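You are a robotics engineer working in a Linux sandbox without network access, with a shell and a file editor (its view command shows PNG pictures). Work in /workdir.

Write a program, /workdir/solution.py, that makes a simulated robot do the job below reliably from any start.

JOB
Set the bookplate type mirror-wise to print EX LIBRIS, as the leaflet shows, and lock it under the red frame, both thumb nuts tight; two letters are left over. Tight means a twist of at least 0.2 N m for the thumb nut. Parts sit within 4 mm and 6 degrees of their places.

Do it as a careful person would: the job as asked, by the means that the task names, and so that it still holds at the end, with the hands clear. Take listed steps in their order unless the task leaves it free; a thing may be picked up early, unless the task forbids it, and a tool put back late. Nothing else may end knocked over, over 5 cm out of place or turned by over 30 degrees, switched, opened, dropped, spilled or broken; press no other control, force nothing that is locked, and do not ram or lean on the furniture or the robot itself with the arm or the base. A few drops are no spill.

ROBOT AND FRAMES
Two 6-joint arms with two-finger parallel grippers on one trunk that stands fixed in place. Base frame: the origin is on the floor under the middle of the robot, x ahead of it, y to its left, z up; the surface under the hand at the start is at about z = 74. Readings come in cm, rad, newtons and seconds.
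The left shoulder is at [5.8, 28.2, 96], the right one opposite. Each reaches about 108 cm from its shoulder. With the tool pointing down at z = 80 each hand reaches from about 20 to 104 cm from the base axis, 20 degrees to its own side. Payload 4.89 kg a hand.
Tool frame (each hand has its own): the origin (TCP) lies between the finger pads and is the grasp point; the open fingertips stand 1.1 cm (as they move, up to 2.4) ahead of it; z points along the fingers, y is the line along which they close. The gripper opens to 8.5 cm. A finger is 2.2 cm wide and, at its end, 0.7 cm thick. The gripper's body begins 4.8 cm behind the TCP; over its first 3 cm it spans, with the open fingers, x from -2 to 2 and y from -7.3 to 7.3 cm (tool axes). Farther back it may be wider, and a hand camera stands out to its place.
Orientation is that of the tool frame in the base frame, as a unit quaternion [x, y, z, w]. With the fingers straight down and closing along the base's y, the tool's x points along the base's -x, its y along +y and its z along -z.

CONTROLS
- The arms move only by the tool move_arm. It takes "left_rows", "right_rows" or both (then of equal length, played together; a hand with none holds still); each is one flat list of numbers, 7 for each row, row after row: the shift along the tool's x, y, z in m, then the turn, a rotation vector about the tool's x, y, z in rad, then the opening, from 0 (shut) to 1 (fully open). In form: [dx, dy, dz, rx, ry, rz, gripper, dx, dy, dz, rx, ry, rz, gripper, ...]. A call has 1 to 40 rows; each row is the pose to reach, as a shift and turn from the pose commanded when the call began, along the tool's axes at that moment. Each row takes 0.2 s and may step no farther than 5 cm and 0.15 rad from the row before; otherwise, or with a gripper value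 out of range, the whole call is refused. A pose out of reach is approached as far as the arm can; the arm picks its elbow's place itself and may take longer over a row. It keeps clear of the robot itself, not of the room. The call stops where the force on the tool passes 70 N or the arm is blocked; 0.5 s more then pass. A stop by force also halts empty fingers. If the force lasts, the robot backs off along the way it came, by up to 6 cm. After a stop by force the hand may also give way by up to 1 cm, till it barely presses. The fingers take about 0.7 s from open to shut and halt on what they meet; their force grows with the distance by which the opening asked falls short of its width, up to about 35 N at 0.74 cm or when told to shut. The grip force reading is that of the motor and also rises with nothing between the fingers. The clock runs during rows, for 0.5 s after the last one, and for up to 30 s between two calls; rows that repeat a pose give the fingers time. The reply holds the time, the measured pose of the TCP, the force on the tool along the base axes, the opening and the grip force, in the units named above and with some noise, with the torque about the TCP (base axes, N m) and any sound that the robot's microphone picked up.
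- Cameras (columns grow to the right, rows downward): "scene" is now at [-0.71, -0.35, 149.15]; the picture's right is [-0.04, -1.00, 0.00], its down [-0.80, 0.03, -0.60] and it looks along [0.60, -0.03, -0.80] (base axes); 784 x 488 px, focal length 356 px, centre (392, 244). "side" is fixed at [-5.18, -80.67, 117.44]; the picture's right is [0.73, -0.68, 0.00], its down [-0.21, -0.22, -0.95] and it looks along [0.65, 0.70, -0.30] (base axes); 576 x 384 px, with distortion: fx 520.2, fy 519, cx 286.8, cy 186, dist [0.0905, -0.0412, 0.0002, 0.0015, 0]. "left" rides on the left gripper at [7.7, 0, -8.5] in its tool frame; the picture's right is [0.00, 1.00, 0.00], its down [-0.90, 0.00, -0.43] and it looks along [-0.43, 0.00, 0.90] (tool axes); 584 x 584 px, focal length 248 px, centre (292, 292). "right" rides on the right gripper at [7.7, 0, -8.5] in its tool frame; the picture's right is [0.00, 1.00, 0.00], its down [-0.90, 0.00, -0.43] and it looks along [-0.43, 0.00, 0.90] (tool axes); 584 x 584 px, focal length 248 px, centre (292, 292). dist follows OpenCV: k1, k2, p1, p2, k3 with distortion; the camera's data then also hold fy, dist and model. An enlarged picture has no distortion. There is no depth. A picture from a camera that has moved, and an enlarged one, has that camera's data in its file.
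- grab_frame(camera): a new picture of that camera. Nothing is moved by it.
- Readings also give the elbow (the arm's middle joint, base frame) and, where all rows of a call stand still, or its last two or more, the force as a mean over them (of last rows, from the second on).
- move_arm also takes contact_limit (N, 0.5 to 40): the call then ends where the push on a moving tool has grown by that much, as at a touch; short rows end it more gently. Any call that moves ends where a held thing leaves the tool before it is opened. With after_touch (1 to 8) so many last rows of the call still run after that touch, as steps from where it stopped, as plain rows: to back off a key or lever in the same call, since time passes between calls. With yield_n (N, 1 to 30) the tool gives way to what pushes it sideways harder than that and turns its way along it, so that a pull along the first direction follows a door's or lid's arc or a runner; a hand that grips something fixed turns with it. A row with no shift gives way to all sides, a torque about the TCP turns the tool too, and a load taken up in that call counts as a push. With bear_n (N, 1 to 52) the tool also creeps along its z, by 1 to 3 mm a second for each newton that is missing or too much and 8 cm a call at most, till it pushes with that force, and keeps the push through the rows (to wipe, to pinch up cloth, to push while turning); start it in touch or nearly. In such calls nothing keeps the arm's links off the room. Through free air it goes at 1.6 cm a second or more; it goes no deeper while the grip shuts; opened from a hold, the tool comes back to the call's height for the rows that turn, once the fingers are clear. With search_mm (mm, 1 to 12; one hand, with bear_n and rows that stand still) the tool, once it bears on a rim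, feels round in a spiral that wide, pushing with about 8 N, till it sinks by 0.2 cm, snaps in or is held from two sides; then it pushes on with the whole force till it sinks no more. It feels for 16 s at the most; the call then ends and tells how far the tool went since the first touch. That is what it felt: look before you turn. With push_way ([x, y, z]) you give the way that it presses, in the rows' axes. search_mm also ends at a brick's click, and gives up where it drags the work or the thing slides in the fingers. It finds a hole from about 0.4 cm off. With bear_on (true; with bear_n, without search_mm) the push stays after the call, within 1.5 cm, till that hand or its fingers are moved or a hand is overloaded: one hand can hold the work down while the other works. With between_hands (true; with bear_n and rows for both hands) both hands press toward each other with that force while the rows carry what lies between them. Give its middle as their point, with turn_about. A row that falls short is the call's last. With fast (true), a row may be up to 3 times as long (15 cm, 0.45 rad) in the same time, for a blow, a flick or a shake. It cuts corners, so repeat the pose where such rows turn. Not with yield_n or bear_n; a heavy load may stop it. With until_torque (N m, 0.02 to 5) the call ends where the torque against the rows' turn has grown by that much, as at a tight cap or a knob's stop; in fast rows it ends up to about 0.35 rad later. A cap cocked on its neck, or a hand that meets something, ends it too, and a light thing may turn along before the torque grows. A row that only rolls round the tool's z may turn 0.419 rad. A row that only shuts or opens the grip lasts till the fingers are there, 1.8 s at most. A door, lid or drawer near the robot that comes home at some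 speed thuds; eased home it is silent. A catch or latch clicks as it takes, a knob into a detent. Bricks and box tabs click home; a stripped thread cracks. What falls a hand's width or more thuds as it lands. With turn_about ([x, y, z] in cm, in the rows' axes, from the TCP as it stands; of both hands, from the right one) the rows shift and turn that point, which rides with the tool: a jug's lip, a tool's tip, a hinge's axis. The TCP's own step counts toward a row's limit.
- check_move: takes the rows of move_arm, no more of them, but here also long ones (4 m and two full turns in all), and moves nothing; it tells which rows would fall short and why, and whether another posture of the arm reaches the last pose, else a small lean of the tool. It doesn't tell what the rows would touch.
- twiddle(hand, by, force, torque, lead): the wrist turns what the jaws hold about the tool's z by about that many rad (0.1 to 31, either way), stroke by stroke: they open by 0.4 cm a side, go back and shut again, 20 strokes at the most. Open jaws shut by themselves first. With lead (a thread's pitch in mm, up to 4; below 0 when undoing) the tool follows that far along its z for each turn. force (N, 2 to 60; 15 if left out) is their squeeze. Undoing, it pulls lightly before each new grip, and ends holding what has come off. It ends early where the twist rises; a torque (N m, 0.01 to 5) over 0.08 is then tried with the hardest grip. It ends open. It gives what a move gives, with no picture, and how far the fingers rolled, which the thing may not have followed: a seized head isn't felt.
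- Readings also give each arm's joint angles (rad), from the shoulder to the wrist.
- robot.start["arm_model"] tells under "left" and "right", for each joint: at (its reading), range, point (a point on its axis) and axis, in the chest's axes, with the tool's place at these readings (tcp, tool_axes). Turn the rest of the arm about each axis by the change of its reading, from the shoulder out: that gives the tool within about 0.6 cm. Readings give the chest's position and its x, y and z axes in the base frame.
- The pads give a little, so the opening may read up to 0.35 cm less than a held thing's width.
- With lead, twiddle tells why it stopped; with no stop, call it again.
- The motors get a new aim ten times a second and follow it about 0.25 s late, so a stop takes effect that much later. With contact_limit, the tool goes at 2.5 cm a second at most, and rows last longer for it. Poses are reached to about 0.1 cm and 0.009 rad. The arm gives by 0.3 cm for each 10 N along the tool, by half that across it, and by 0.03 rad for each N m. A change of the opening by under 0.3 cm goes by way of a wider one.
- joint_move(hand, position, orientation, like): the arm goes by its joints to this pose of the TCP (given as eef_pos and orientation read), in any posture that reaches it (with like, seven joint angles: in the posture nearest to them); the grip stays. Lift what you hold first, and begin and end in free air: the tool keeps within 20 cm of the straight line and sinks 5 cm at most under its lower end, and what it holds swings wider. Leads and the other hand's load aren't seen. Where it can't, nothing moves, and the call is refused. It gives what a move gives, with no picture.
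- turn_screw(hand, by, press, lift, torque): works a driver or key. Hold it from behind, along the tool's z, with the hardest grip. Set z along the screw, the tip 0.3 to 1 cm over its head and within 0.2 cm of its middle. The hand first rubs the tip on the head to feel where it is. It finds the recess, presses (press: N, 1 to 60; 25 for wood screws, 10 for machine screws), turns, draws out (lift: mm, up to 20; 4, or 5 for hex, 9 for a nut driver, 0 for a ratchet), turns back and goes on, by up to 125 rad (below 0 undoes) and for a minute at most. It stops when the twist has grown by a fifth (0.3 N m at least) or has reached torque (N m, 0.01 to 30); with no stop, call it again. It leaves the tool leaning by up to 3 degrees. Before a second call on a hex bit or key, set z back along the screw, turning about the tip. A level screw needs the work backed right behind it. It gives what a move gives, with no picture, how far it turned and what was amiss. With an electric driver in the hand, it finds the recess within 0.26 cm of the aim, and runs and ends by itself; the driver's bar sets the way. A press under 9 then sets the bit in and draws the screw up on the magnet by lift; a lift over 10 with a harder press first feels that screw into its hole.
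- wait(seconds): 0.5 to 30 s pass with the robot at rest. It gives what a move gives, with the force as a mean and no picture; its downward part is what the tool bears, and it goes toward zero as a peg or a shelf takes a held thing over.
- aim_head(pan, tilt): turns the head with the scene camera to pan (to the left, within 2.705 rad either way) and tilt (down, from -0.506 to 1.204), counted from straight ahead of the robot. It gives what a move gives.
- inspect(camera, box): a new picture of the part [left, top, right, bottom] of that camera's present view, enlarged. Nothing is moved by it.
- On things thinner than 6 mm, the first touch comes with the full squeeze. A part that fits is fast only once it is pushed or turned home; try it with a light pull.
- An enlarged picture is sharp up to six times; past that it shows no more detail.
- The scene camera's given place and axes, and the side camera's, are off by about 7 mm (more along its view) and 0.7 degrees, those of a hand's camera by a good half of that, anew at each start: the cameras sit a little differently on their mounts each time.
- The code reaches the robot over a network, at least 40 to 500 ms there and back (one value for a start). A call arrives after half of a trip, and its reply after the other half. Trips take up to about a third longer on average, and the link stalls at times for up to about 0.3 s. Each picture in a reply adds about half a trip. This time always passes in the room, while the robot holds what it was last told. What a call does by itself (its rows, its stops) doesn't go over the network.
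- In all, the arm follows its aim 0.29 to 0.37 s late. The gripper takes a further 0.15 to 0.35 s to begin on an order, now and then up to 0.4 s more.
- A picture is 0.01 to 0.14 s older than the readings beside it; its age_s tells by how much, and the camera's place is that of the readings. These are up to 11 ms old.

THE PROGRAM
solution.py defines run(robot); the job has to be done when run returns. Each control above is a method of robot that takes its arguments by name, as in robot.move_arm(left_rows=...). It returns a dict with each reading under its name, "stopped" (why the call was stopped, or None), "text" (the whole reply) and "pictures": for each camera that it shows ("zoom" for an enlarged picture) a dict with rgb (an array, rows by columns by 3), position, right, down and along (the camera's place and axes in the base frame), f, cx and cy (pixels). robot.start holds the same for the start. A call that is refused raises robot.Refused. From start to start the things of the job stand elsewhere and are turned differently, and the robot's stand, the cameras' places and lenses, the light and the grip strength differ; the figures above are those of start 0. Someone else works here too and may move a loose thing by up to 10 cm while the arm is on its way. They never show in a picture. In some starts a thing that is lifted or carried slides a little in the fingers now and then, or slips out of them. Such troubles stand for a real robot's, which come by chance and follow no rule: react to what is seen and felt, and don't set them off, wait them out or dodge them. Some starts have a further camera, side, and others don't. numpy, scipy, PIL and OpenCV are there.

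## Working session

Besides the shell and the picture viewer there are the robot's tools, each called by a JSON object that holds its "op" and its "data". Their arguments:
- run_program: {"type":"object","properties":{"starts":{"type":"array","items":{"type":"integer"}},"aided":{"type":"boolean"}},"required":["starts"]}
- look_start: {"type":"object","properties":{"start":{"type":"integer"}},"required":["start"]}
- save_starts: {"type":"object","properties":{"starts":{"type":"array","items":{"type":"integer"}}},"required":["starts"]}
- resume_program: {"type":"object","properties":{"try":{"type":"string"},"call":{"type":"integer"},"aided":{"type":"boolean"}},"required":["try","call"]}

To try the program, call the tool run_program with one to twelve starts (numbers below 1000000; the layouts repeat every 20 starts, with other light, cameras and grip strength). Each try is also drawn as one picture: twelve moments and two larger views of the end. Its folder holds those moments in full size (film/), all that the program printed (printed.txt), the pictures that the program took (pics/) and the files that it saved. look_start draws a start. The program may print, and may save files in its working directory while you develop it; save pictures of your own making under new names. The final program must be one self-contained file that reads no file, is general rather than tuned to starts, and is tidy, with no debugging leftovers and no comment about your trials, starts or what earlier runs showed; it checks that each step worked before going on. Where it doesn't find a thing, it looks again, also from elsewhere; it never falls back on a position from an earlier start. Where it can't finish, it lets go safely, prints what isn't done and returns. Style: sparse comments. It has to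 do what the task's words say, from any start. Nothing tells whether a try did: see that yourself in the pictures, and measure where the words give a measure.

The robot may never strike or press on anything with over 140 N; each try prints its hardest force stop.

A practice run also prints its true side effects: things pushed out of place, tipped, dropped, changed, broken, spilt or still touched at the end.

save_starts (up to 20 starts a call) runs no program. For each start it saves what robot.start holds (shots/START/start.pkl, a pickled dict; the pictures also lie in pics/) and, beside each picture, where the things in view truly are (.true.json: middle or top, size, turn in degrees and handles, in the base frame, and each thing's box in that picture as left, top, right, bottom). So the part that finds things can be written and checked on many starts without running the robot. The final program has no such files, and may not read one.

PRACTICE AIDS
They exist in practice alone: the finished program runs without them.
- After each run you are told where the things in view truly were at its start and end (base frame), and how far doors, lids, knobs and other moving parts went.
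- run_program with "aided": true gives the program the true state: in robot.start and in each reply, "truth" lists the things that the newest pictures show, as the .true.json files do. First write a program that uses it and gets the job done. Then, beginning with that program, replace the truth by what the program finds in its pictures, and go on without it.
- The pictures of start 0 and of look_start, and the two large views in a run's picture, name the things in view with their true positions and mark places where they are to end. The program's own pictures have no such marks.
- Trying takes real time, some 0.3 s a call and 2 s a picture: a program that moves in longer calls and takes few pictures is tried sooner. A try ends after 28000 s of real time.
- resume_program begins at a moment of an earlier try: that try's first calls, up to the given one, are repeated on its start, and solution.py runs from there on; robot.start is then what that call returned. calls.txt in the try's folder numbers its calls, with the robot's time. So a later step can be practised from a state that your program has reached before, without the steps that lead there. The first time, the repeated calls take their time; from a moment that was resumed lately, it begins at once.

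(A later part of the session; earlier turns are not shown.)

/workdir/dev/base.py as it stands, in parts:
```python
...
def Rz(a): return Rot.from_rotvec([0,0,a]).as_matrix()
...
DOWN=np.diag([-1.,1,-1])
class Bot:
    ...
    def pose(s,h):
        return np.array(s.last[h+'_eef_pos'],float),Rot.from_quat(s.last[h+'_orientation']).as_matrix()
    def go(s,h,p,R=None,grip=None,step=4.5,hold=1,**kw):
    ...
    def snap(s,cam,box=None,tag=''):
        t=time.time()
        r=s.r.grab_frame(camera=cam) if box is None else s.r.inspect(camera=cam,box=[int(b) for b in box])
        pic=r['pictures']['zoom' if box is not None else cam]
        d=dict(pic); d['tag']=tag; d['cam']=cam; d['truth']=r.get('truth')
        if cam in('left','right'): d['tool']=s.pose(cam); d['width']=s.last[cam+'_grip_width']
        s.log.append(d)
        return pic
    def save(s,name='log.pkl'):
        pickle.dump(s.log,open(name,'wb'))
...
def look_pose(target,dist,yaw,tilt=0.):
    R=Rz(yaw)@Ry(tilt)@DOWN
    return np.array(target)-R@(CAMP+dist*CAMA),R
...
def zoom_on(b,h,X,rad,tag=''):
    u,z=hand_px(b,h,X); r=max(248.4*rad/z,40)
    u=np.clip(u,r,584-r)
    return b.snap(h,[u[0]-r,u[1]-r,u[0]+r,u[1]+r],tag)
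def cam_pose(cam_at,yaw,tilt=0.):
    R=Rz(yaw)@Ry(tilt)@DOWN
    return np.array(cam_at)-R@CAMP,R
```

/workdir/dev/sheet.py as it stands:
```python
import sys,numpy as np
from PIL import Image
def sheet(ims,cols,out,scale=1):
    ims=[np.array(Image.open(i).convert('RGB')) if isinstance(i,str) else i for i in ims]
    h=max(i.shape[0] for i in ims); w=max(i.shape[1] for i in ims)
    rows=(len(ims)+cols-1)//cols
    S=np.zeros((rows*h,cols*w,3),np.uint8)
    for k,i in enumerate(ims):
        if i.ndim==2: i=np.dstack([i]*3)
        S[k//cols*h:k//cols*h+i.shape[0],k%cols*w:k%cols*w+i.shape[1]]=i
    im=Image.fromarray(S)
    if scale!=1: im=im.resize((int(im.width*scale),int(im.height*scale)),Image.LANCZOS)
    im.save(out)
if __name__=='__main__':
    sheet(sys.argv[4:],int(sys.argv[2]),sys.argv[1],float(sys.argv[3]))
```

```bash
cd /workdir; cat > /tmp/a.py <<'E'
import json,pickle,numpy as np
np.set_printoptions(suppress=True,precision=2,linewidth=200)
s=pickle.load(open('shots/0/start.pkl','rb'))
print(s['arm_model']['left']); print(s['arm_model']['right'])
print([k for k in s])
for i in range(20):
    s=pickle.load(open(f'shots/{i}/start.pkl','rb'))
    T=json.load(open(f'shots/{i}/pics/000_scene.true.json'))['things']
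    bed=[t for t in T if t['name']=='type bed'][0]; a=np.radians(bed['yaw']); e=np.array([np.cos(a),np.sin(a)])
    c=np.array(bed['centre'][:2]); L=np.array([6,42]);R=np.array([6,-42])
    bl=np.array([t['centre'][:2] for t in T if 'block' in t['name']]); nu=np.array([t['centre'][:2] for t in T if 'nut' in t['name'] or 'frame' in t['name']])
    lf=[t for t in T if 'leaf' in t['name'] or 'card' in t['name'] or 'sheet' in t['name']]
    print(i,'bed',c,bed['yaw'],'L %.0f R %.0f'%(max(np.linalg.norm(c+k*e-L) for k in(-7,7)),max(np.linalg.norm(c+k*e-R) for k in(-9.9,9.9))),'blk L %.0f'%np.linalg.norm(bl-L,axis=1).max(),'nut R %.0f'%np.linalg.norm(nu-R,axis=1).max(),[(t['centre'],t['size'],t.get('yaw'),t.get('tilt')) for t in lf],s['left_eef_pos'],s['right_eef_pos'],s['chest position'],s['head pan, tilt'],'side' in s['pictures'])
print(sorted(set(t['name'] for t in T)))
E
python3 /tmp/a.py
```

```text
{'at': [0.01798, -0.03037, 0.0, 1.7558, 1.72526, 1.5708, 0.01798], 'range': [[-2.96706, 2.96706], [-1.65806, 1.95477], [0.0, 0.0], [0.03491, 2.86234], [-1.15192, 4.76475], [-2.96706, 2.96706], [-3.05433, 3.05433]], 'point': [[6.0, 42.0, 0.0], [5.75, 28.2, 0.0], [5.75, 28.2, 0.0], [4.7, 41.32, 42.48], [43.42, 40.63, 36.45], [43.19, 27.93, 36.45], [53.19, 27.75, 26.45]], 'axis': [[0.0, 0.0, -1.0], [0.0179, 0.9998, 0.0], [0.0, 0.0, 0.0], [0.0179, 0.9998, 0.0], [-0.0179, -0.9998, 0.0], [0.9998, -0.0179, -0.0001], [0.0001, 0.0001, 1.0]], 'slides': [False, False, False, False, False, False, False], 'tcp': [53.19, 27.75, 12.24], 'tool_axes': [[-1.0, 0.0, 0.0001], [0.0, 1.0, -0.0001], [-0.0001, -0.0001, -1.0]]}
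{'at': [0.04538, -0.01379, 0.0, 1.786, 1.77221, 1.5708, 0.04538], 'range': [[-2.96706, 2.96706], [-1.65806, 1.95477], [0.0, 0.0], [0.03491, 2.86234], [-1.15192, 4.76475], [-2.96706, 2.96706], [-3.05433, 3.05433]], 'point': [[6.0, -42.0, 0.0], [5.37, -28.21, 0.0], [5.37, -28.21, 0.0], [5.38, -41.33, 42.5], [43.75, -39.58, 34.66], [43.18, -26.9, 34.66], [53.17, -26.44, 24.66]], 'axis': [[0.0, 0.0, 1.0], [-0.0454, 0.999, 0.0], [0.0, 0.0, 0.0], [-0.0454, 0.999, 0.0], [0.0454, -0.999, 0.0], [-0.999, -0.0454, -0.0001], [0.0001, 0.0, -1.0]], 'slides': [False, False, False, False, False, False, False], 'tcp': [53.17, -26.44, 10.45], 'tool_axes': [[-1.0, 0.0, -0.0001], [0.0, 1.0, 0.0], [0.0001, 0.0, -1.0]]}
['stopped', 'text', 't', 'left_eef_pos', 'left_orientation', 'left_force', 'left_moment', 'left_grip_width', 'left_grasp_force', 'left_joint angles', 'left_elbow', 'right_eef_pos', 'right_orientation', 'right_force', 'right_moment', 'right_grip_width', 'right_grasp_force', 'right_joint angles', 'right_elbow', 'chest position', 'chest axes', 'head pan, tilt', 'pictures', 'arm_model']
0 bed [51.5 -9.8] -178.0 L 74 R 64 blk L 81 nut R 59 [] [53.19, 27.73, 108.24] [53.16, -26.42, 106.44] [-0.02, 0.0, 96.0] [-0.044, 0.927] True
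1 bed [72.4 -2.3] -63.0 L 86 R 79 blk L 80 nut R 71 [] [49.11, 35.98, 108.9] [54.89, -11.38, 105.9] [0.01, -0.01, 96.0] [0.047, 0.846] True
2 bed [ 53.4 -14.4] -116.0 L 77 R 63 blk L 85 nut R 79 [] [63.06, 31.53, 102.95] [54.77, -22.97, 101.86] [-0.0, -0.02, 96.0] [-0.054, 0.874] True
3 bed [53.9 -5.1] -90.0 L 72 R 67 blk L 75 nut R 68 [] [60.78, 36.06, 109.31] [56.99, -21.54, 106.58] [-0.0, -0.0, 96.01] [-0.077, 0.918] True
4 bed [62.4 -9. ] -102.0 L 80 R 72 blk L 73 nut R 59 [] [54.79, 26.38, 99.94] [51.92, -21.14, 107.21] [0.0, -0.01, 96.03] [0.016, 0.925] True
5 bed [57.  -3.1] -16.0 L 74 R 71 blk L 82 nut R 60 [] [66.17, 22.15, 100.25] [53.63, -16.32, 103.81] [-0.01, -0.03, 95.99] [-0.007, 0.888] True
6 bed [59.6 -8.6] 153.0 L 80 R 69 blk L 86 nut R 65 [] [59.32, 17.72, 100.82] [55.7, -33.26, 99.23] [-0.01, -0.0, 96.0] [-0.119, 0.873] True
7 bed [ 73.4 -10. ] -164.0 L 89 R 84 blk L 85 nut R 75 [] [64.15, 19.82, 106.39] [69.63, -34.1, 105.92] [-0.0, 0.01, 96.0] [0.002, 0.798] True
8 bed [52.7 10.4] 178.0 L 62 R 77 blk L 74 nut R 78 [] [48.32, 41.14, 105.53] [55.89, -3.98, 104.62] [0.01, 0.01, 95.99] [0.12, 0.902] True
9 bed [ 59.5 -12. ] -126.0 L 77 R 70 blk L 89 nut R 72 [] [64.06, 17.25, 101.0] [65.61, -34.85, 102.47] [0.0, 0.0, 95.99] [-0.07, 0.853] True
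10 bed [ 61.9 -15.6] -102.0 L 84 R 68 blk L 78 nut R 60 [] [51.87, 21.31, 106.74] [65.79, -38.87, 102.6] [-0.01, -0.0, 96.01] [0.002, 0.89] True
11 bed [59.1  8.1] -103.0 L 66 R 81 blk L 68 nut R 69 [] [56.18, 38.05, 105.5] [55.24, -9.51, 108.94] [0.02, -0.02, 96.0] [0.138, 0.906] True
12 bed [58.3 -1.3] 94.0 L 73 R 72 blk L 81 nut R 79 [] [58.96, 46.59, 102.33] [55.82, -4.96, 108.63] [0.0, 0.01, 96.0] [0.031, 0.85] True
13 bed [60.9  0.2] 84.0 L 73 R 76 blk L 75 nut R 75 [] [48.25, 35.97, 108.75] [54.32, -13.83, 105.95] [0.01, 0.01, 96.0] [0.037, 0.866] True
14 bed [57.5 -3. ] -90.0 L 73 R 71 blk L 75 nut R 67 [] [69.77, 22.11, 100.08] [55.97, -25.76, 108.53] [0.0, -0.01, 96.0] [-0.08, 0.92] True
15 bed [ 53.9 -11.5] -3.0 L 77 R 65 blk L 72 nut R 60 [] [64.46, 31.13, 106.03] [52.01, -20.9, 105.22] [0.01, -0.01, 96.01] [-0.003, 0.925] True
16 bed [49.2 -5.4] 136.0 L 71 R 58 blk L 84 nut R 66 [] [53.95, 28.08, 99.26] [53.88, -15.47, 101.23] [-0.0, -0.0, 96.01] [0.005, 0.915] True
17 bed [51.2 -0.7] -9.0 L 68 R 68 blk L 76 nut R 72 [] [61.08, 39.08, 100.56] [52.87, -18.6, 104.3] [0.01, 0.01, 96.01] [0.058, 0.911] True
18 bed [54.5  3.5] 21.0 L 66 R 76 blk L 74 nut R 73 [] [47.14, 36.69, 99.64] [55.42, -8.53, 101.77] [0.01, 0.02, 96.0] [0.101, 0.881] True
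19 bed [65.9  2.8] 33.0 L 75 R 85 blk L 85 nut R 79 [] [61.95, 32.18, 102.71] [58.02, -15.45, 103.01] [0.01, -0.01, 96.0] [0.056, 0.827] True
['letter b block', 'letter e block', 'letter f block', 'letter i block', 'letter l block', 'letter p block', 'letter r block', 'letter s block', 'letter x block', 'locking frame', 'star block', 'thumb nut', 'type bed', 'type board']
```

```bash
cd /workdir; python3 - <<'E'
import sys; sys.path.insert(0,'dev')
from sheet import sheet
from PIL import Image
import numpy as np
sheet([np.array(Image.open(f'shots/{i}/pics/000_scene.png').convert('RGB'))[40:400,100:700] for i in range(20)],4,'my/s.png',0.8)
E
```

```text
(no output)
```

View /workdir/my/s.png

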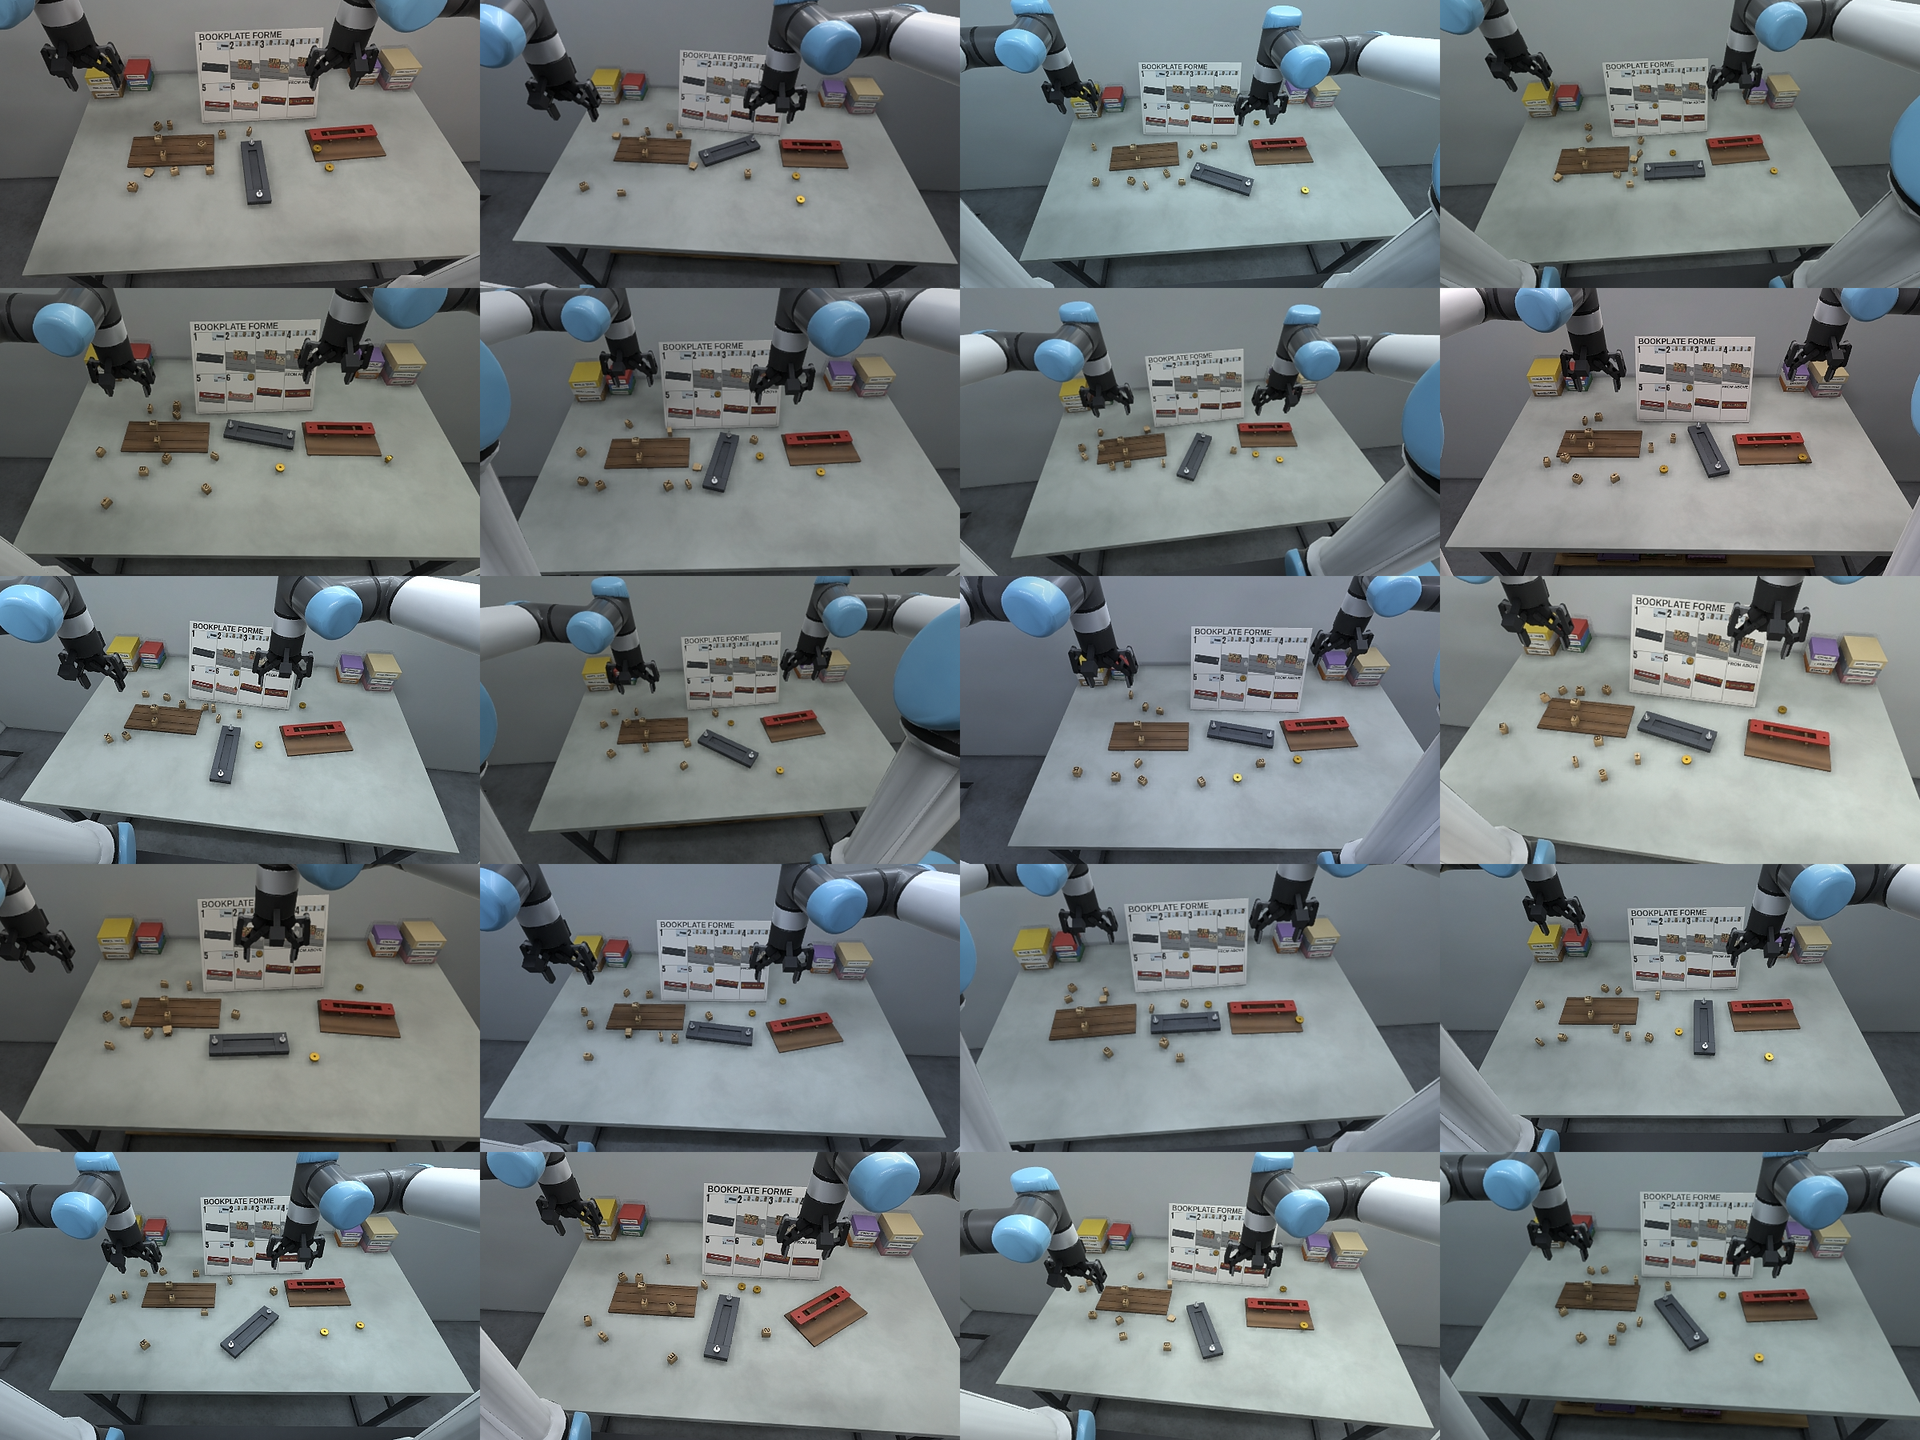

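```bash
cd /workdir; cat dev/base.py > solution.py; cat >> solution.py <<'E'
def both(b,pl,pr):
    rows={}
    for h,p in(('left',pl),('right',pr)):
        p0,R0=b.pose(h); d=R0.T@(np.array(p)-p0); w=Rot.from_matrix(R0.T@DOWN).as_rotvec()
        rows[h+'_rows']=[float(x) for i in list(range(1,15))+[14]*2 for x in list(d*i/1400)+list(w*i/14)+[1]]
    b.last=b.r.move_arm(**rows)
def scene_box(pic,pts):
    R=np.array([pic['right'],pic['down'],pic['along']]); v=(np.array(pts)-pic['position'])@R.T
    u=v[:,:2]/v[:,2:]*pic['f']+[pic['cx'],pic['cy']]
    return [*np.clip(u.min(0),0,[784,488]),*np.clip(u.max(0),0,[784,488])]
def run(robot):
    import builtins
    pr=builtins.print; globals()['print']=lambda *a,**k:None
    t0=time.time()
    b=Bot(robot); T=robot.start['truth']
    both(b,[42,56,112],[42,-56,112])
    pic=b.snap('scene',None,'scene'); T=b.log[-1]['truth']
    for x0,x1 in((28,62),(58,98)):
        for y0,y1 in((-62,-15),(-19,26),(22,70)):
            b.snap('scene',scene_box(pic,[[x,y,z] for x in(x0,x1) for y in(y0,y1) for z in(74,78)]),'tile')
    h='left'; bed=np.array([t for t in T if t['name']=='type bed'][0]['centre'])
    for y in(bed[1]+15,bed[1]-12):
        b.go(h,*cam_pose([42,y,114],0,-0.55),hold=3); b.snap(h,[92,20,492,420],'leaf')
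    def cal(h):
        for yaw,tilt,dist in((0,-0.3,26),(1.3,0.1,24),(0,0.44,26),(-1.3,0.1,24)):
            p,R=look_pose(bed,dist,yaw,tilt); b.go(h,p,R,hold=4); b.snap(h,None,'cal')
        b.go(h,[bed[0]-3,bed[1],84],DOWN,hold=4,grip=0.5); b.snap(h,None,'cal')
    cal(h)
    def visit(h,things):
        while things:
            t=min(things,key=lambda t:np.linalg.norm(np.array(t['centre'])-b.pose(h)[0])); things.remove(t)
            c=np.array(t['centre']); yaw=np.random.uniform(-.8,.8)
            b.go(h,[c[0]-6*np.cos(yaw),c[1]-6*np.sin(yaw),86],Rz(yaw)@DOWN,hold=3); zoom_on(b,h,c,5,'look'); b.log[-1]['thing']=t
            if t['tilt'] or np.random.rand()<.3:
                yaw=-np.sign(yaw)*0.9
                b.go(h,[c[0]-1,c[1],83],Rz(yaw)@DOWN,hold=3); zoom_on(b,h,c,4,'near'); b.log[-1]['thing']=t
    visit(h,[t for t in T if 'block' in t['name']])
    b.go(h,[50,20,95],DOWN); b.go(h,[42,56,112],DOWN)
    h='right'
    fr=np.array([t for t in T if 'frame' in t['name']][0]['centre'])
    b.go(h,*look_pose(fr,24,0,0.1),hold=4); b.snap(h,None,'frame')
    visit(h,[t for t in T if 'nut' in t['name']])
    b.save(); pr('t',b.last['t'],'real',time.time()-t0,'began',t0)
E
```

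```text
(no output)
```

{"op": "run_program", "data": {"starts": [24,25,27,32,37,38], "aided": true}}

```text
start 24: the program ran to its end; ended at 93 s after 62 calls; force stops 0; side effects: none; picture: runs/007_start24/film.png
truly, at the start (base frame, cm): type bed middle [62.4, -9.0, 76.6], turned -102.0 degrees; letter e block middle [70.7, 19.8, 75.4], turned -42.0 degrees; letter x block middle [75.3, 20.2, 75.4], turned -5.0 degrees; star block middle [36.4, 35.2, 75.4], turned -119.0 degrees; letter l block middle [54.1, 41.8, 75.4], turned 72.0 degrees; letter i block middle [73.6, 29.5, 75.4], turned 87.0 degrees; letter b block middle [47.0, 26.9, 75.4], turned 3.0 degrees; letter r block middle [51.8, 20.6, 75.4], turned 62.0 degrees; letter i block middle [53.0, 5.7, 75.4], turned 147.0 degrees; letter s block middle [41.2, 7.6, 75.4], turned -43.0 degrees; locking frame middle [64.5, -36.0, 76.3], turned -90.0 degrees; thumb nut middle [49.0, -14.6, 74.7], turned -6.0 degrees; thumb nut middle [52.7, -49.1, 75.3], turned -53.0 degrees; letter p block middle [65.0, 26.6, 76.2], turned -90.0 degrees; letter f block middle [58.0, 24.3, 76.2], turned -90.0 degrees; type board middle [61.5, 22.0, 74.5], turned -90.0 degrees
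truly, at the end (base frame, cm): type bed middle [62.4, -9.0, 76.6], turned -102.0 degrees; letter e block middle [70.7, 19.8, 75.4], turned -42.0 degrees; letter x block middle [75.3, 20.2, 75.4], turned -5.0 degrees; star block middle [36.4, 35.2, 75.4], turned -119.0 degrees; letter l block middle [54.1, 41.8, 75.4], turned 72.0 degrees; letter i block middle [73.6, 29.5, 75.4], turned 87.0 degrees; letter b block middle [47.0, 26.9, 75.4], turned 3.0 degrees; letter r block middle [51.8, 20.6, 75.4], turned 62.0 degrees; letter i block middle [53.0, 5.7, 75.4], turned 147.0 degrees; letter s block middle [41.2, 7.6, 75.4], turned -43.0 degrees; locking frame middle [64.5, -36.0, 76.3], turned -90.0 degrees; thumb nut middle [49.0, -14.6, 74.7], turned -6.0 degrees; thumb nut middle [52.7, -49.1, 75.3], turned -53.0 degrees; frame rest middle [61.5, -36.0, 75.0], turned -90.0 degrees; bookplate leaflet middle [82.8, -7.3, 87.3], turned -86.0 degrees; type board middle [61.5, 22.0, 74.5], turned -90.0 degrees
t 92.6 real 122.98871994018555 began 1797881429.1080143

start 25: the program ran to its end; ended at 101 s after 60 calls; force stops 0; side effects: none; picture: runs/007_start25/film.png
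truly, at the start (base frame, cm): type bed middle [57.1, -3.1, 76.6], turned -16.0 degrees; letter e block middle [49.5, 41.2, 75.4], turned -11.0 degrees; letter x block middle [47.3, 14.0, 75.4], turned 33.0 degrees; star block middle [70.6, 15.5, 75.3], turned 99.0 degrees; letter l block middle [74.7, 31.1, 75.4], turned -38.0 degrees; letter i block middle [47.7, 7.8, 75.4], turned -62.0 degrees; letter b block middle [61.6, 45.1, 75.4], turned 60.0 degrees; letter r block middle [47.8, 35.2, 75.4], turned -148.0 degrees; letter i block middle [54.6, 5.0, 74.6], turned -103.0 degrees; letter s block middle [65.8, -14.6, 75.4], turned -31.0 degrees; locking frame middle [65.4, -37.1, 76.3], turned -87.0 degrees; thumb nut middle [58.6, -15.9, 74.7], turned -113.0 degrees; thumb nut middle [51.6, -34.7, 74.7], turned 49.0 degrees; letter f block middle [58.0, 24.3, 76.2], turned -90.0 degrees; type board middle [61.5, 22.0, 74.5], turned -90.0 degrees; frame rest middle [62.4, -37.2, 75.0], turned -87.0 degrees
truly, at the end (base frame, cm): type bed middle [57.1, -3.1, 76.6], turned -16.0 degrees; letter e block middle [49.5, 41.2, 75.4], turned -11.0 degrees; letter x block middle [47.3, 14.0, 75.4], turned 33.0 degrees; star block middle [70.6, 15.5, 75.3], turned 99.0 degrees; letter l block middle [74.7, 31.1, 75.4], turned -38.0 degrees; letter i block middle [47.7, 7.8, 75.4], turned -62.0 degrees; letter b block middle [61.6, 45.1, 75.4], turned 60.0 degrees; letter r block middle [47.8, 35.2, 75.4], turned -148.0 degrees; letter i block middle [54.6, 5.0, 74.6], turned -103.0 degrees; letter s block middle [65.8, -14.6, 75.4], turned -31.0 degrees; locking frame middle [65.4, -37.1, 76.3], turned -87.0 degrees; thumb nut middle [58.6, -15.9, 74.7], turned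 -113.0 degrees; thumb nut middle [51.6, -34.7, 74.7], turned 49.0 degrees; frame rest middle [62.4, -37.2, 75.0], turned -87.0 degrees; bookplate leaflet middle [82.3, -3.6, 87.3], turned -90.0 degrees; type board middle [61.5, 22.0, 74.5], turned -90.0 degrees
t 100.5 real 129.5616569519043 began 1797881428.6843524

start 27: the program ran to its end; ended at 92 s after 52 calls; force stops 0; side effects: none; picture: runs/007_start27/film.png
truly, at the start (base frame, cm): type bed middle [73.4, -10.0, 76.6], turned -164.0 degrees; letter e block middle [73.7, 9.2, 75.4], turned -87.0 degrees; letter x block middle [68.6, 37.3, 75.4], turned -17.0 degrees; star block middle [60.3, 19.5, 75.4], turned 38.0 degrees; letter l block middle [66.8, 42.9, 75.4], turned 102.0 degrees; letter i block middle [76.8, 36.5, 76.2], turned -92.0 degrees; letter b block middle [59.9, 31.3, 75.4], turned 157.0 degrees; letter r block middle [89.7, 30.1, 75.4], turned -2.0 degrees; letter i block middle [87.6, 34.8, 75.4], turned -96.0 degrees; letter s block middle [78.4, 1.6, 75.4], turned 84.0 degrees; locking frame middle [77.4, -31.6, 76.3], turned -87.0 degrees; thumb nut middle [64.3, 4.4, 74.7], turned 162.0 degrees; thumb nut middle [69.1, -40.8, 75.5], turned 141.0 degrees; letter f block middle [73.0, 29.3, 76.2], turned -90.0 degrees; frame rest middle [74.4, -31.7, 75.0], turned -87.0 degrees; type board middle [76.5, 27.0, 74.5], turned -90.0 degrees
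truly, at the end (base frame, cm): type bed middle [73.4, -10.0, 76.6], turned -164.0 degrees; letter e block middle [73.7, 9.2, 75.4], turned -87.0 degrees; letter x block middle [68.6, 37.3, 75.4], turned -17.0 degrees; star block middle [60.3, 19.5, 75.4], turned 38.0 degrees; letter l block middle [66.8, 42.9, 75.4], turned 102.0 degrees; letter i block middle [76.8, 36.5, 76.2], turned -92.0 degrees; letter b block middle [59.9, 31.3, 75.4], turned 157.0 degrees; letter r block middle [89.7, 30.1, 75.4], turned -2.0 degrees; letter i block middle [87.6, 34.8, 75.4], turned -96.0 degrees; letter s block middle [78.4, 1.6, 75.4], turned 84.0 degrees; locking frame middle [77.4, -31.6, 76.3], turned -87.0 degrees; thumb nut middle [64.3, 4.4, 74.7], turned 162.0 degrees; thumb nut middle [69.1, -40.8, 75.5], turned 141.0 degrees; letter f block middle [73.0, 29.3, 76.2], turned -90.0 degrees; type board middle [76.5, 27.0, 74.5], turned -90.0 degrees; letter p block middle [80.0, 31.6, 76.2], turned -90.0 degrees
t 91.1 real 117.32921290397644 began 1797881428.740424

start 32: the program ran to its end; ended at 90 s after 60 calls; force stops 0; side effects: none; picture: runs/007_start32/film.png
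truly, at the start (base frame, cm): type bed middle [58.3, -1.3, 76.6], turned 94.0 degrees; letter e block middle [70.2, 2.9, 75.4], turned -20.0 degrees; letter x block middle [62.7, 23.6, 75.0], turned 11.0 degrees; star block middle [61.6, 29.3, 75.4], turned 65.0 degrees; letter l block middle [83.5, 19.6, 75.4], turned -73.0 degrees; letter i block middle [56.6, 39.9, 75.4], turned -14.0 degrees; letter b block middle [65.8, 37.6, 75.8], turned -6.0 degrees; letter r block middle [68.3, 43.8, 75.4], turned 52.0 degrees; letter i block middle [84.2, 28.5, 75.4], turned -6.0 degrees; letter s block middle [74.0, 39.4, 75.3], turned -174.0 degrees; locking frame middle [73.5, -36.1, 76.3], turned -94.0 degrees; thumb nut middle [84.6, -39.7, 74.7], turned -34.0 degrees; thumb nut middle [54.3, -20.2, 74.7], turned -133.0 degrees; letter f block middle [68.0, 24.3, 76.2], turned -90.0 degrees; letter p block middle [75.0, 26.6, 76.2], turned -90.0 degrees; type board middle [71.5, 22.0, 74.5], turned -90.0 degrees
truly, at the end (base frame, cm): type bed middle [58.3, -1.3, 76.6], turned 94.0 degrees; letter e block middle [65.6, -2.0, 75.4], turned -20.0 degrees; letter x block middle [62.7, 23.6, 75.0], turned 11.0 degrees; star block middle [61.6, 29.3, 75.4], turned 65.0 degrees; letter l block middle [83.5, 19.6, 75.4], turned -73.0 degrees; letter i block middle [56.6, 39.9, 75.4], turned -14.0 degrees; letter b block middle [65.8, 37.6, 75.8], turned -6.0 degrees; letter r block middle [68.3, 43.8, 75.4], turned 52.0 degrees; letter i block middle [84.2, 28.5, 75.4], turned -6.0 degrees; letter s block middle [74.0, 39.4, 75.3], turned -174.0 degrees; locking frame middle [73.5, -36.1, 76.3], turned -94.0 degrees; thumb nut middle [84.6, -39.7, 74.7], turned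 -34.0 degrees; thumb nut middle [54.3, -20.2, 74.7], turned -133.0 degrees; frame rest middle [70.5, -35.9, 75.0], turned -94.0 degrees
t 90.2 real 107.41726279258728 began 1797881462.7297666

start 37: the program ran to its end; ended at 95 s after 62 calls; force stops 0; side effects: none; picture: runs/007_start37/film.png
truly, at the start (base frame, cm): type bed middle [51.2, -0.7, 76.6], turned -9.0 degrees; letter e block middle [38.6, 13.4, 75.4], turned -129.0 degrees; letter x block middle [68.8, 29.4, 75.8], turned -91.0 degrees; star block middle [44.5, 35.2, 75.4], turned 145.0 degrees; letter l block middle [49.9, 41.5, 75.4], turned 110.0 degrees; letter i block middle [79.5, 21.0, 75.4], turned 107.0 degrees; letter b block middle [56.3, 15.9, 76.5], turned 128.0 degrees; letter r block middle [69.0, 35.3, 75.4], turned 42.0 degrees; letter i block middle [67.8, 6.5, 75.4], turned 127.0 degrees; letter s block middle [49.4, -14.0, 75.4], turned 3.0 degrees; locking frame middle [60.9, -32.3, 76.3], turned -54.0 degrees; thumb nut middle [68.1, -6.5, 74.7], turned -43.0 degrees; thumb nut middle [67.1, -11.7, 74.7], turned 92.0 degrees; letter p block middle [64.2, 27.3, 76.2], turned -90.0 degrees; letter f block middle [57.3, 25.0, 76.2], turned -90.0 degrees; type board middle [60.8, 22.7, 74.5], turned -90.0 degrees
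truly, at the end (base frame, cm): type bed middle [51.2, -0.7, 76.6], turned -9.0 degrees; letter e block middle [38.6, 13.4, 75.4], turned -129.0 degrees; letter x block middle [68.8, 29.4, 75.8], turned -91.0 degrees; star block middle [44.5, 35.2, 75.4], turned 145.0 degrees; letter l block middle [49.9, 41.5, 75.4], turned 110.0 degrees; letter i block middle [79.5, 21.0, 75.4], turned 107.0 degrees; letter b block middle [56.3, 15.9, 76.5], turned 128.0 degrees; letter r block middle [69.0, 35.3, 75.4], turned 42.0 degrees; letter i block middle [67.8, 6.5, 75.4], turned 127.0 degrees; letter s block middle [49.4, -14.0, 75.4], turned 3.0 degrees; locking frame middle [60.9, -32.3, 76.3], turned -54.0 degrees; thumb nut middle [68.1, -6.5, 74.7], turned -43.0 degrees; thumb nut middle [67.1, -11.7, 74.7], turned 92.0 degrees; bookplate leaflet middle [83.1, -13.1, 87.3], turned -89.0 degrees; frame rest middle [58.5, -34.0, 75.0], turned -54.0 degrees; type board middle [60.8, 22.7, 74.5], turned -90.0 degrees
t 94.8 real 111.43609142303467 began 1797881464.6220822

start 38: the program ran to its end; ended at 86 s after 58 calls; force stops 0; side effects: none; picture: runs/007_start38/film.png
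truly, at the start (base frame, cm): type bed middle [54.5, 3.5, 76.6], turned 21.0 degrees; letter e block middle [48.2, 31.3, 75.4], turned 22.0 degrees; letter x block middle [73.9, 53.3, 75.4], turned -62.0 degrees; star block middle [69.5, 54.7, 75.4], turned 15.0 degrees; letter l block middle [55.1, 34.6, 75.4], turned 46.0 degrees; letter i block middle [58.4, 15.7, 74.6], turned -150.0 degrees; letter b block middle [45.5, 15.2, 75.4], turned 5.0 degrees; letter r block middle [56.5, 45.4, 75.4], turned -176.0 degrees; letter i block middle [79.6, 32.5, 75.4], turned -128.0 degrees; letter s block middle [75.9, 19.3, 75.3], turned 99.0 degrees; locking frame middle [68.0, -23.7, 76.3], turned -88.0 degrees; thumb nut middle [59.0, -32.1, 75.5], turned 152.0 degrees; thumb nut middle [77.9, -27.2, 74.7], turned 174.0 degrees; frame rest middle [65.0, -23.8, 75.0], turned -88.0 degrees; bookplate leaflet middle [88.7, -0.3, 87.3], turned -90.0 degrees; letter f block middle [63.0, 34.3, 76.2], turned -90.0 degrees
truly, at the end (base frame, cm): type bed middle [54.5, 3.5, 76.6], turned 21.0 degrees; letter e block middle [48.2, 31.3, 75.4], turned 22.0 degrees; letter x block middle [73.9, 53.3, 75.4], turned -62.0 degrees; star block middle [69.5, 54.7, 75.4], turned 15.0 degrees; letter l block middle [55.1, 34.6, 75.4], turned 46.0 degrees; letter i block middle [58.4, 15.7, 74.6], turned -150.0 degrees; letter b block middle [44.2, 7.0, 75.4], turned 6.0 degrees; letter r block middle [56.5, 45.4, 75.4], turned -176.0 degrees; letter i block middle [79.6, 32.5, 75.4], turned -128.0 degrees; letter s block middle [75.9, 19.3, 75.3], turned 99.0 degrees; locking frame middle [68.0, -23.7, 76.3], turned -88.0 degrees; thumb nut middle [59.0, -32.1, 75.5], turned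 152.0 degrees; thumb nut middle [77.9, -27.2, 74.7], turned 174.0 degrees; frame rest middle [65.0, -23.8, 75.0], turned -88.0 degrees; bookplate leaflet middle [88.7, -0.3, 87.3], turned -90.0 degrees; eraser packet middle [103.0, -43.5, 78.2], turned -88.0 degrees
t 86.1 real 118.99750900268555 began 1797881428.4428787
```

```bash
cd /workdir; cat runs/*_start{24,25,27,32,37,38}/printed.txt
```

```text
t 92.6 real 122.98871994018555 began 1797881429.1080143
t 100.5 real 129.5616569519043 began 1797881428.6843524
t 91.1 real 117.32921290397644 began 1797881428.740424
t 90.2 real 107.41726279258728 began 1797881462.7297666
t 94.8 real 111.43609142303467 began 1797881464.6220822
t 86.1 real 118.99750900268555 began 1797881428.4428787
```

```bash
cd /workdir; cat > dev/data.py <<'E'
import pickle,glob,numpy as np,cv2,sys
np.set_printoptions(suppress=True,precision=3,linewidth=200)
sys.path.insert(0,'/workdir/dev')
from sheet import sheet
def load(s,run='*'): return pickle.load(open(sorted(glob.glob(f'/workdir/runs/{run}_start{s}/log.pkl'))[-1],'rb'))
E
python3 - <<'E'
import sys; sys.path.insert(0,'dev')
from data import *
L=load(32)
print([(d['tag'],d['rgb'].shape,round(d['f'])) for d in L])
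sheet([d['rgb'] for d in L if d['tag'] in('tile','leaf','scene')],3,'my/s.png',0.8)
E
```

```text
[('scene', (488, 784, 3), 319), ('tile', (488, 784, 3), 1083), ('tile', (488, 784, 3), 1198), ('tile', (488, 784, 3), 1092), ('tile', (488, 784, 3), 1405), ('tile', (488, 784, 3), 1588), ('tile', (488, 784, 3), 1390), ('leaf', (584, 584, 3), 363), ('leaf', (584, 584, 3), 363), ('cal', (584, 584, 3), 248), ('cal', (584, 584, 3), 248), ('cal', (584, 584, 3), 248), ('cal', (584, 584, 3), 248), ('cal', (584, 584, 3), 248), ('look', (584, 584, 3), 1356), ('near', (584, 584, 3), 1319), ('look', (584, 584, 3), 1369), ('near', (584, 584, 3), 1343), ('look', (584, 584, 3), 1343), ('look', (584, 584, 3), 1343), ('near', (584, 584, 3), 1319), ('look', (584, 584, 3), 1331), ('near', (584, 584, 3), 1284), ('look', (584, 584, 3), 1343), ('near', (584, 584, 3), 1319), ('look', (584, 584, 3), 1369), ('near', (584, 584, 3), 1331), ('look', (584, 584, 3), 1343), ('look', (584, 584, 3), 1343), ('frame', (584, 584, 3), 248), ('look', (584, 584, 3), 1395), ('look', (584, 584, 3), 1369)]
```

View /workdir/my/s.png

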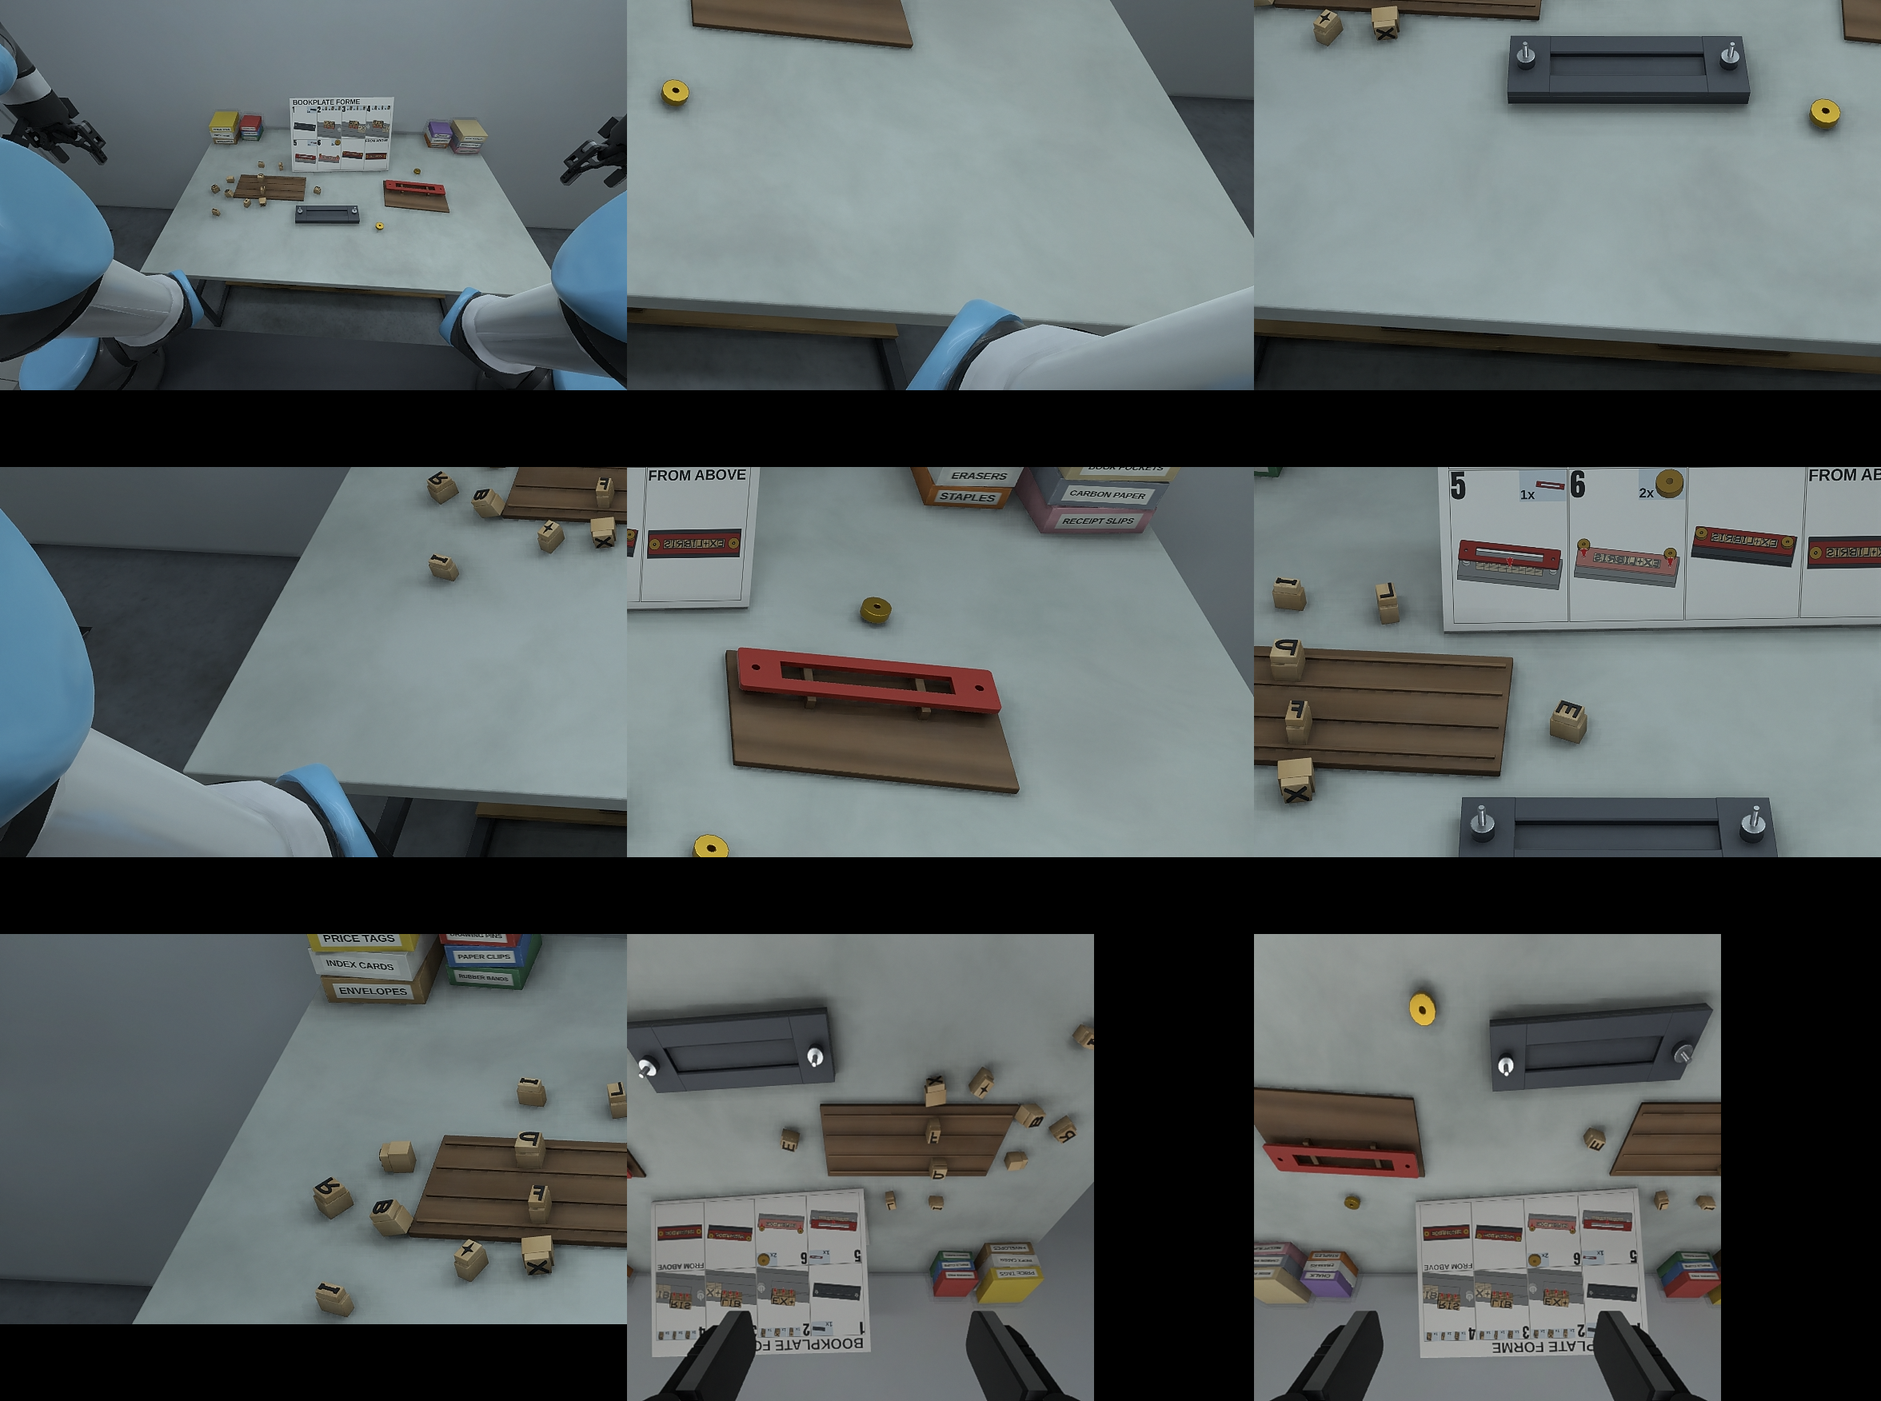

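```bash
cd /workdir; python3 - <<'E'
import sys; sys.path.insert(0,'dev')
from data import *
ims=[]
for s in(24,25,27,32,37,38):
    L=load(s); k=[d for d in L if d['tag'] in('look','near')]
    k.sort(key=lambda d:(-d['thing']['tilt'],-('nut' in d['thing']['name'])))
    print(s,[(d['thing']['name'][7:9],d['thing']['tilt']) for d in k[:7]])
    ims+=[d['rgb'] for d in k[:7]]+[[d for d in L if d['tag']=='cal'][1]['rgb']]
    print({t['name']:(t['centre'],t['size'],t['yaw'],t['tilt'],t['foot_top_z']) for d in L for t in d['truth'] if 'leaflet' in t['name'] or 'rest' in t['name'] or 'envel' in t['name'] or 'receipt' in t['name']})
sheet(ims,8,'my/s.png',0.42)
E
```

```text
24 [('ut', 90), ('ut', 90), ('ut', 0), ('i ', 0), ('s ', 0), ('s ', 0), ('r ', 0)]
{'frame rest': ([61.5, -36.0, 75.0], [24.0, 14.0, 2.0], -90.0, 0, [74.0, 76.0]), 'bookplate leaflet': ([82.8, -7.3, 87.3], [42.0, 19.3, 26.5], -86.0, 0, [74.0, 100.5])}
25 [('i ', 90), ('i ', 90), ('oc', 90), ('oc', 90), ('ut', 0), ('ut', 0), ('ut', 0)]
{'bookplate leaflet': ([82.3, -3.6, 87.3], [42.0, 19.3, 26.5], -90.0, 0, [74.0, 100.5]), 'frame rest': ([62.4, -37.2, 75.0], [24.0, 14.0, 2.0], -87.0, 0, [74.0, 76.0])}
27 [('ut', 0), ('ut', 0), ('s ', 0), ('e ', 0), ('oc', 0), ('b ', 0), ('x ', 0)]
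{'frame rest': ([74.4, -31.7, 75.0], [24.0, 14.0, 2.0], -87.0, 0, [74.0, 76.0]), 'bookplate leaflet': ([97.9, -5.6, 87.3], [42.0, 19.3, 26.5], -91.0, 0, [74.0, 100.5])}
32 [('x ', 90), ('x ', 90), ('s ', 90), ('s ', 90), ('b ', 20), ('b ', 20), ('ut', 0)]
{'bookplate leaflet': ([92.5, -5.7, 87.3], [42.0, 19.3, 26.5], -85.0, 0, [74.0, 100.5]), 'frame rest': ([70.5, -35.9, 75.0], [24.0, 14.0, 2.0], -94.0, 0, [74.0, 76.0])}
37 [('x ', 20), ('x ', 20), ('b ', 10), ('b ', 10), ('ut', 0), ('ut', 0), ('ut', 0)]
{'bookplate leaflet': ([83.1, -13.1, 87.3], [42.0, 19.3, 26.5], -89.0, 0, [74.0, 100.5]), 'frame rest': ([58.5, -34.0, 75.0], [24.0, 14.0, 2.0], -54.0, 0, [74.0, 76.0])}
38 [('i ', 90), ('i ', 90), ('s ', 90), ('s ', 90), ('ut', 0), ('ut', 0), ('b ', 0)]
{'frame rest': ([65.0, -23.8, 75.0], [24.0, 14.0, 2.0], -88.0, 0, [74.0, 76.0]), 'bookplate leaflet': ([88.7, -0.3, 87.3], [42.0, 19.3, 26.5], -90.0, 0, [74.0, 100.5])}
```

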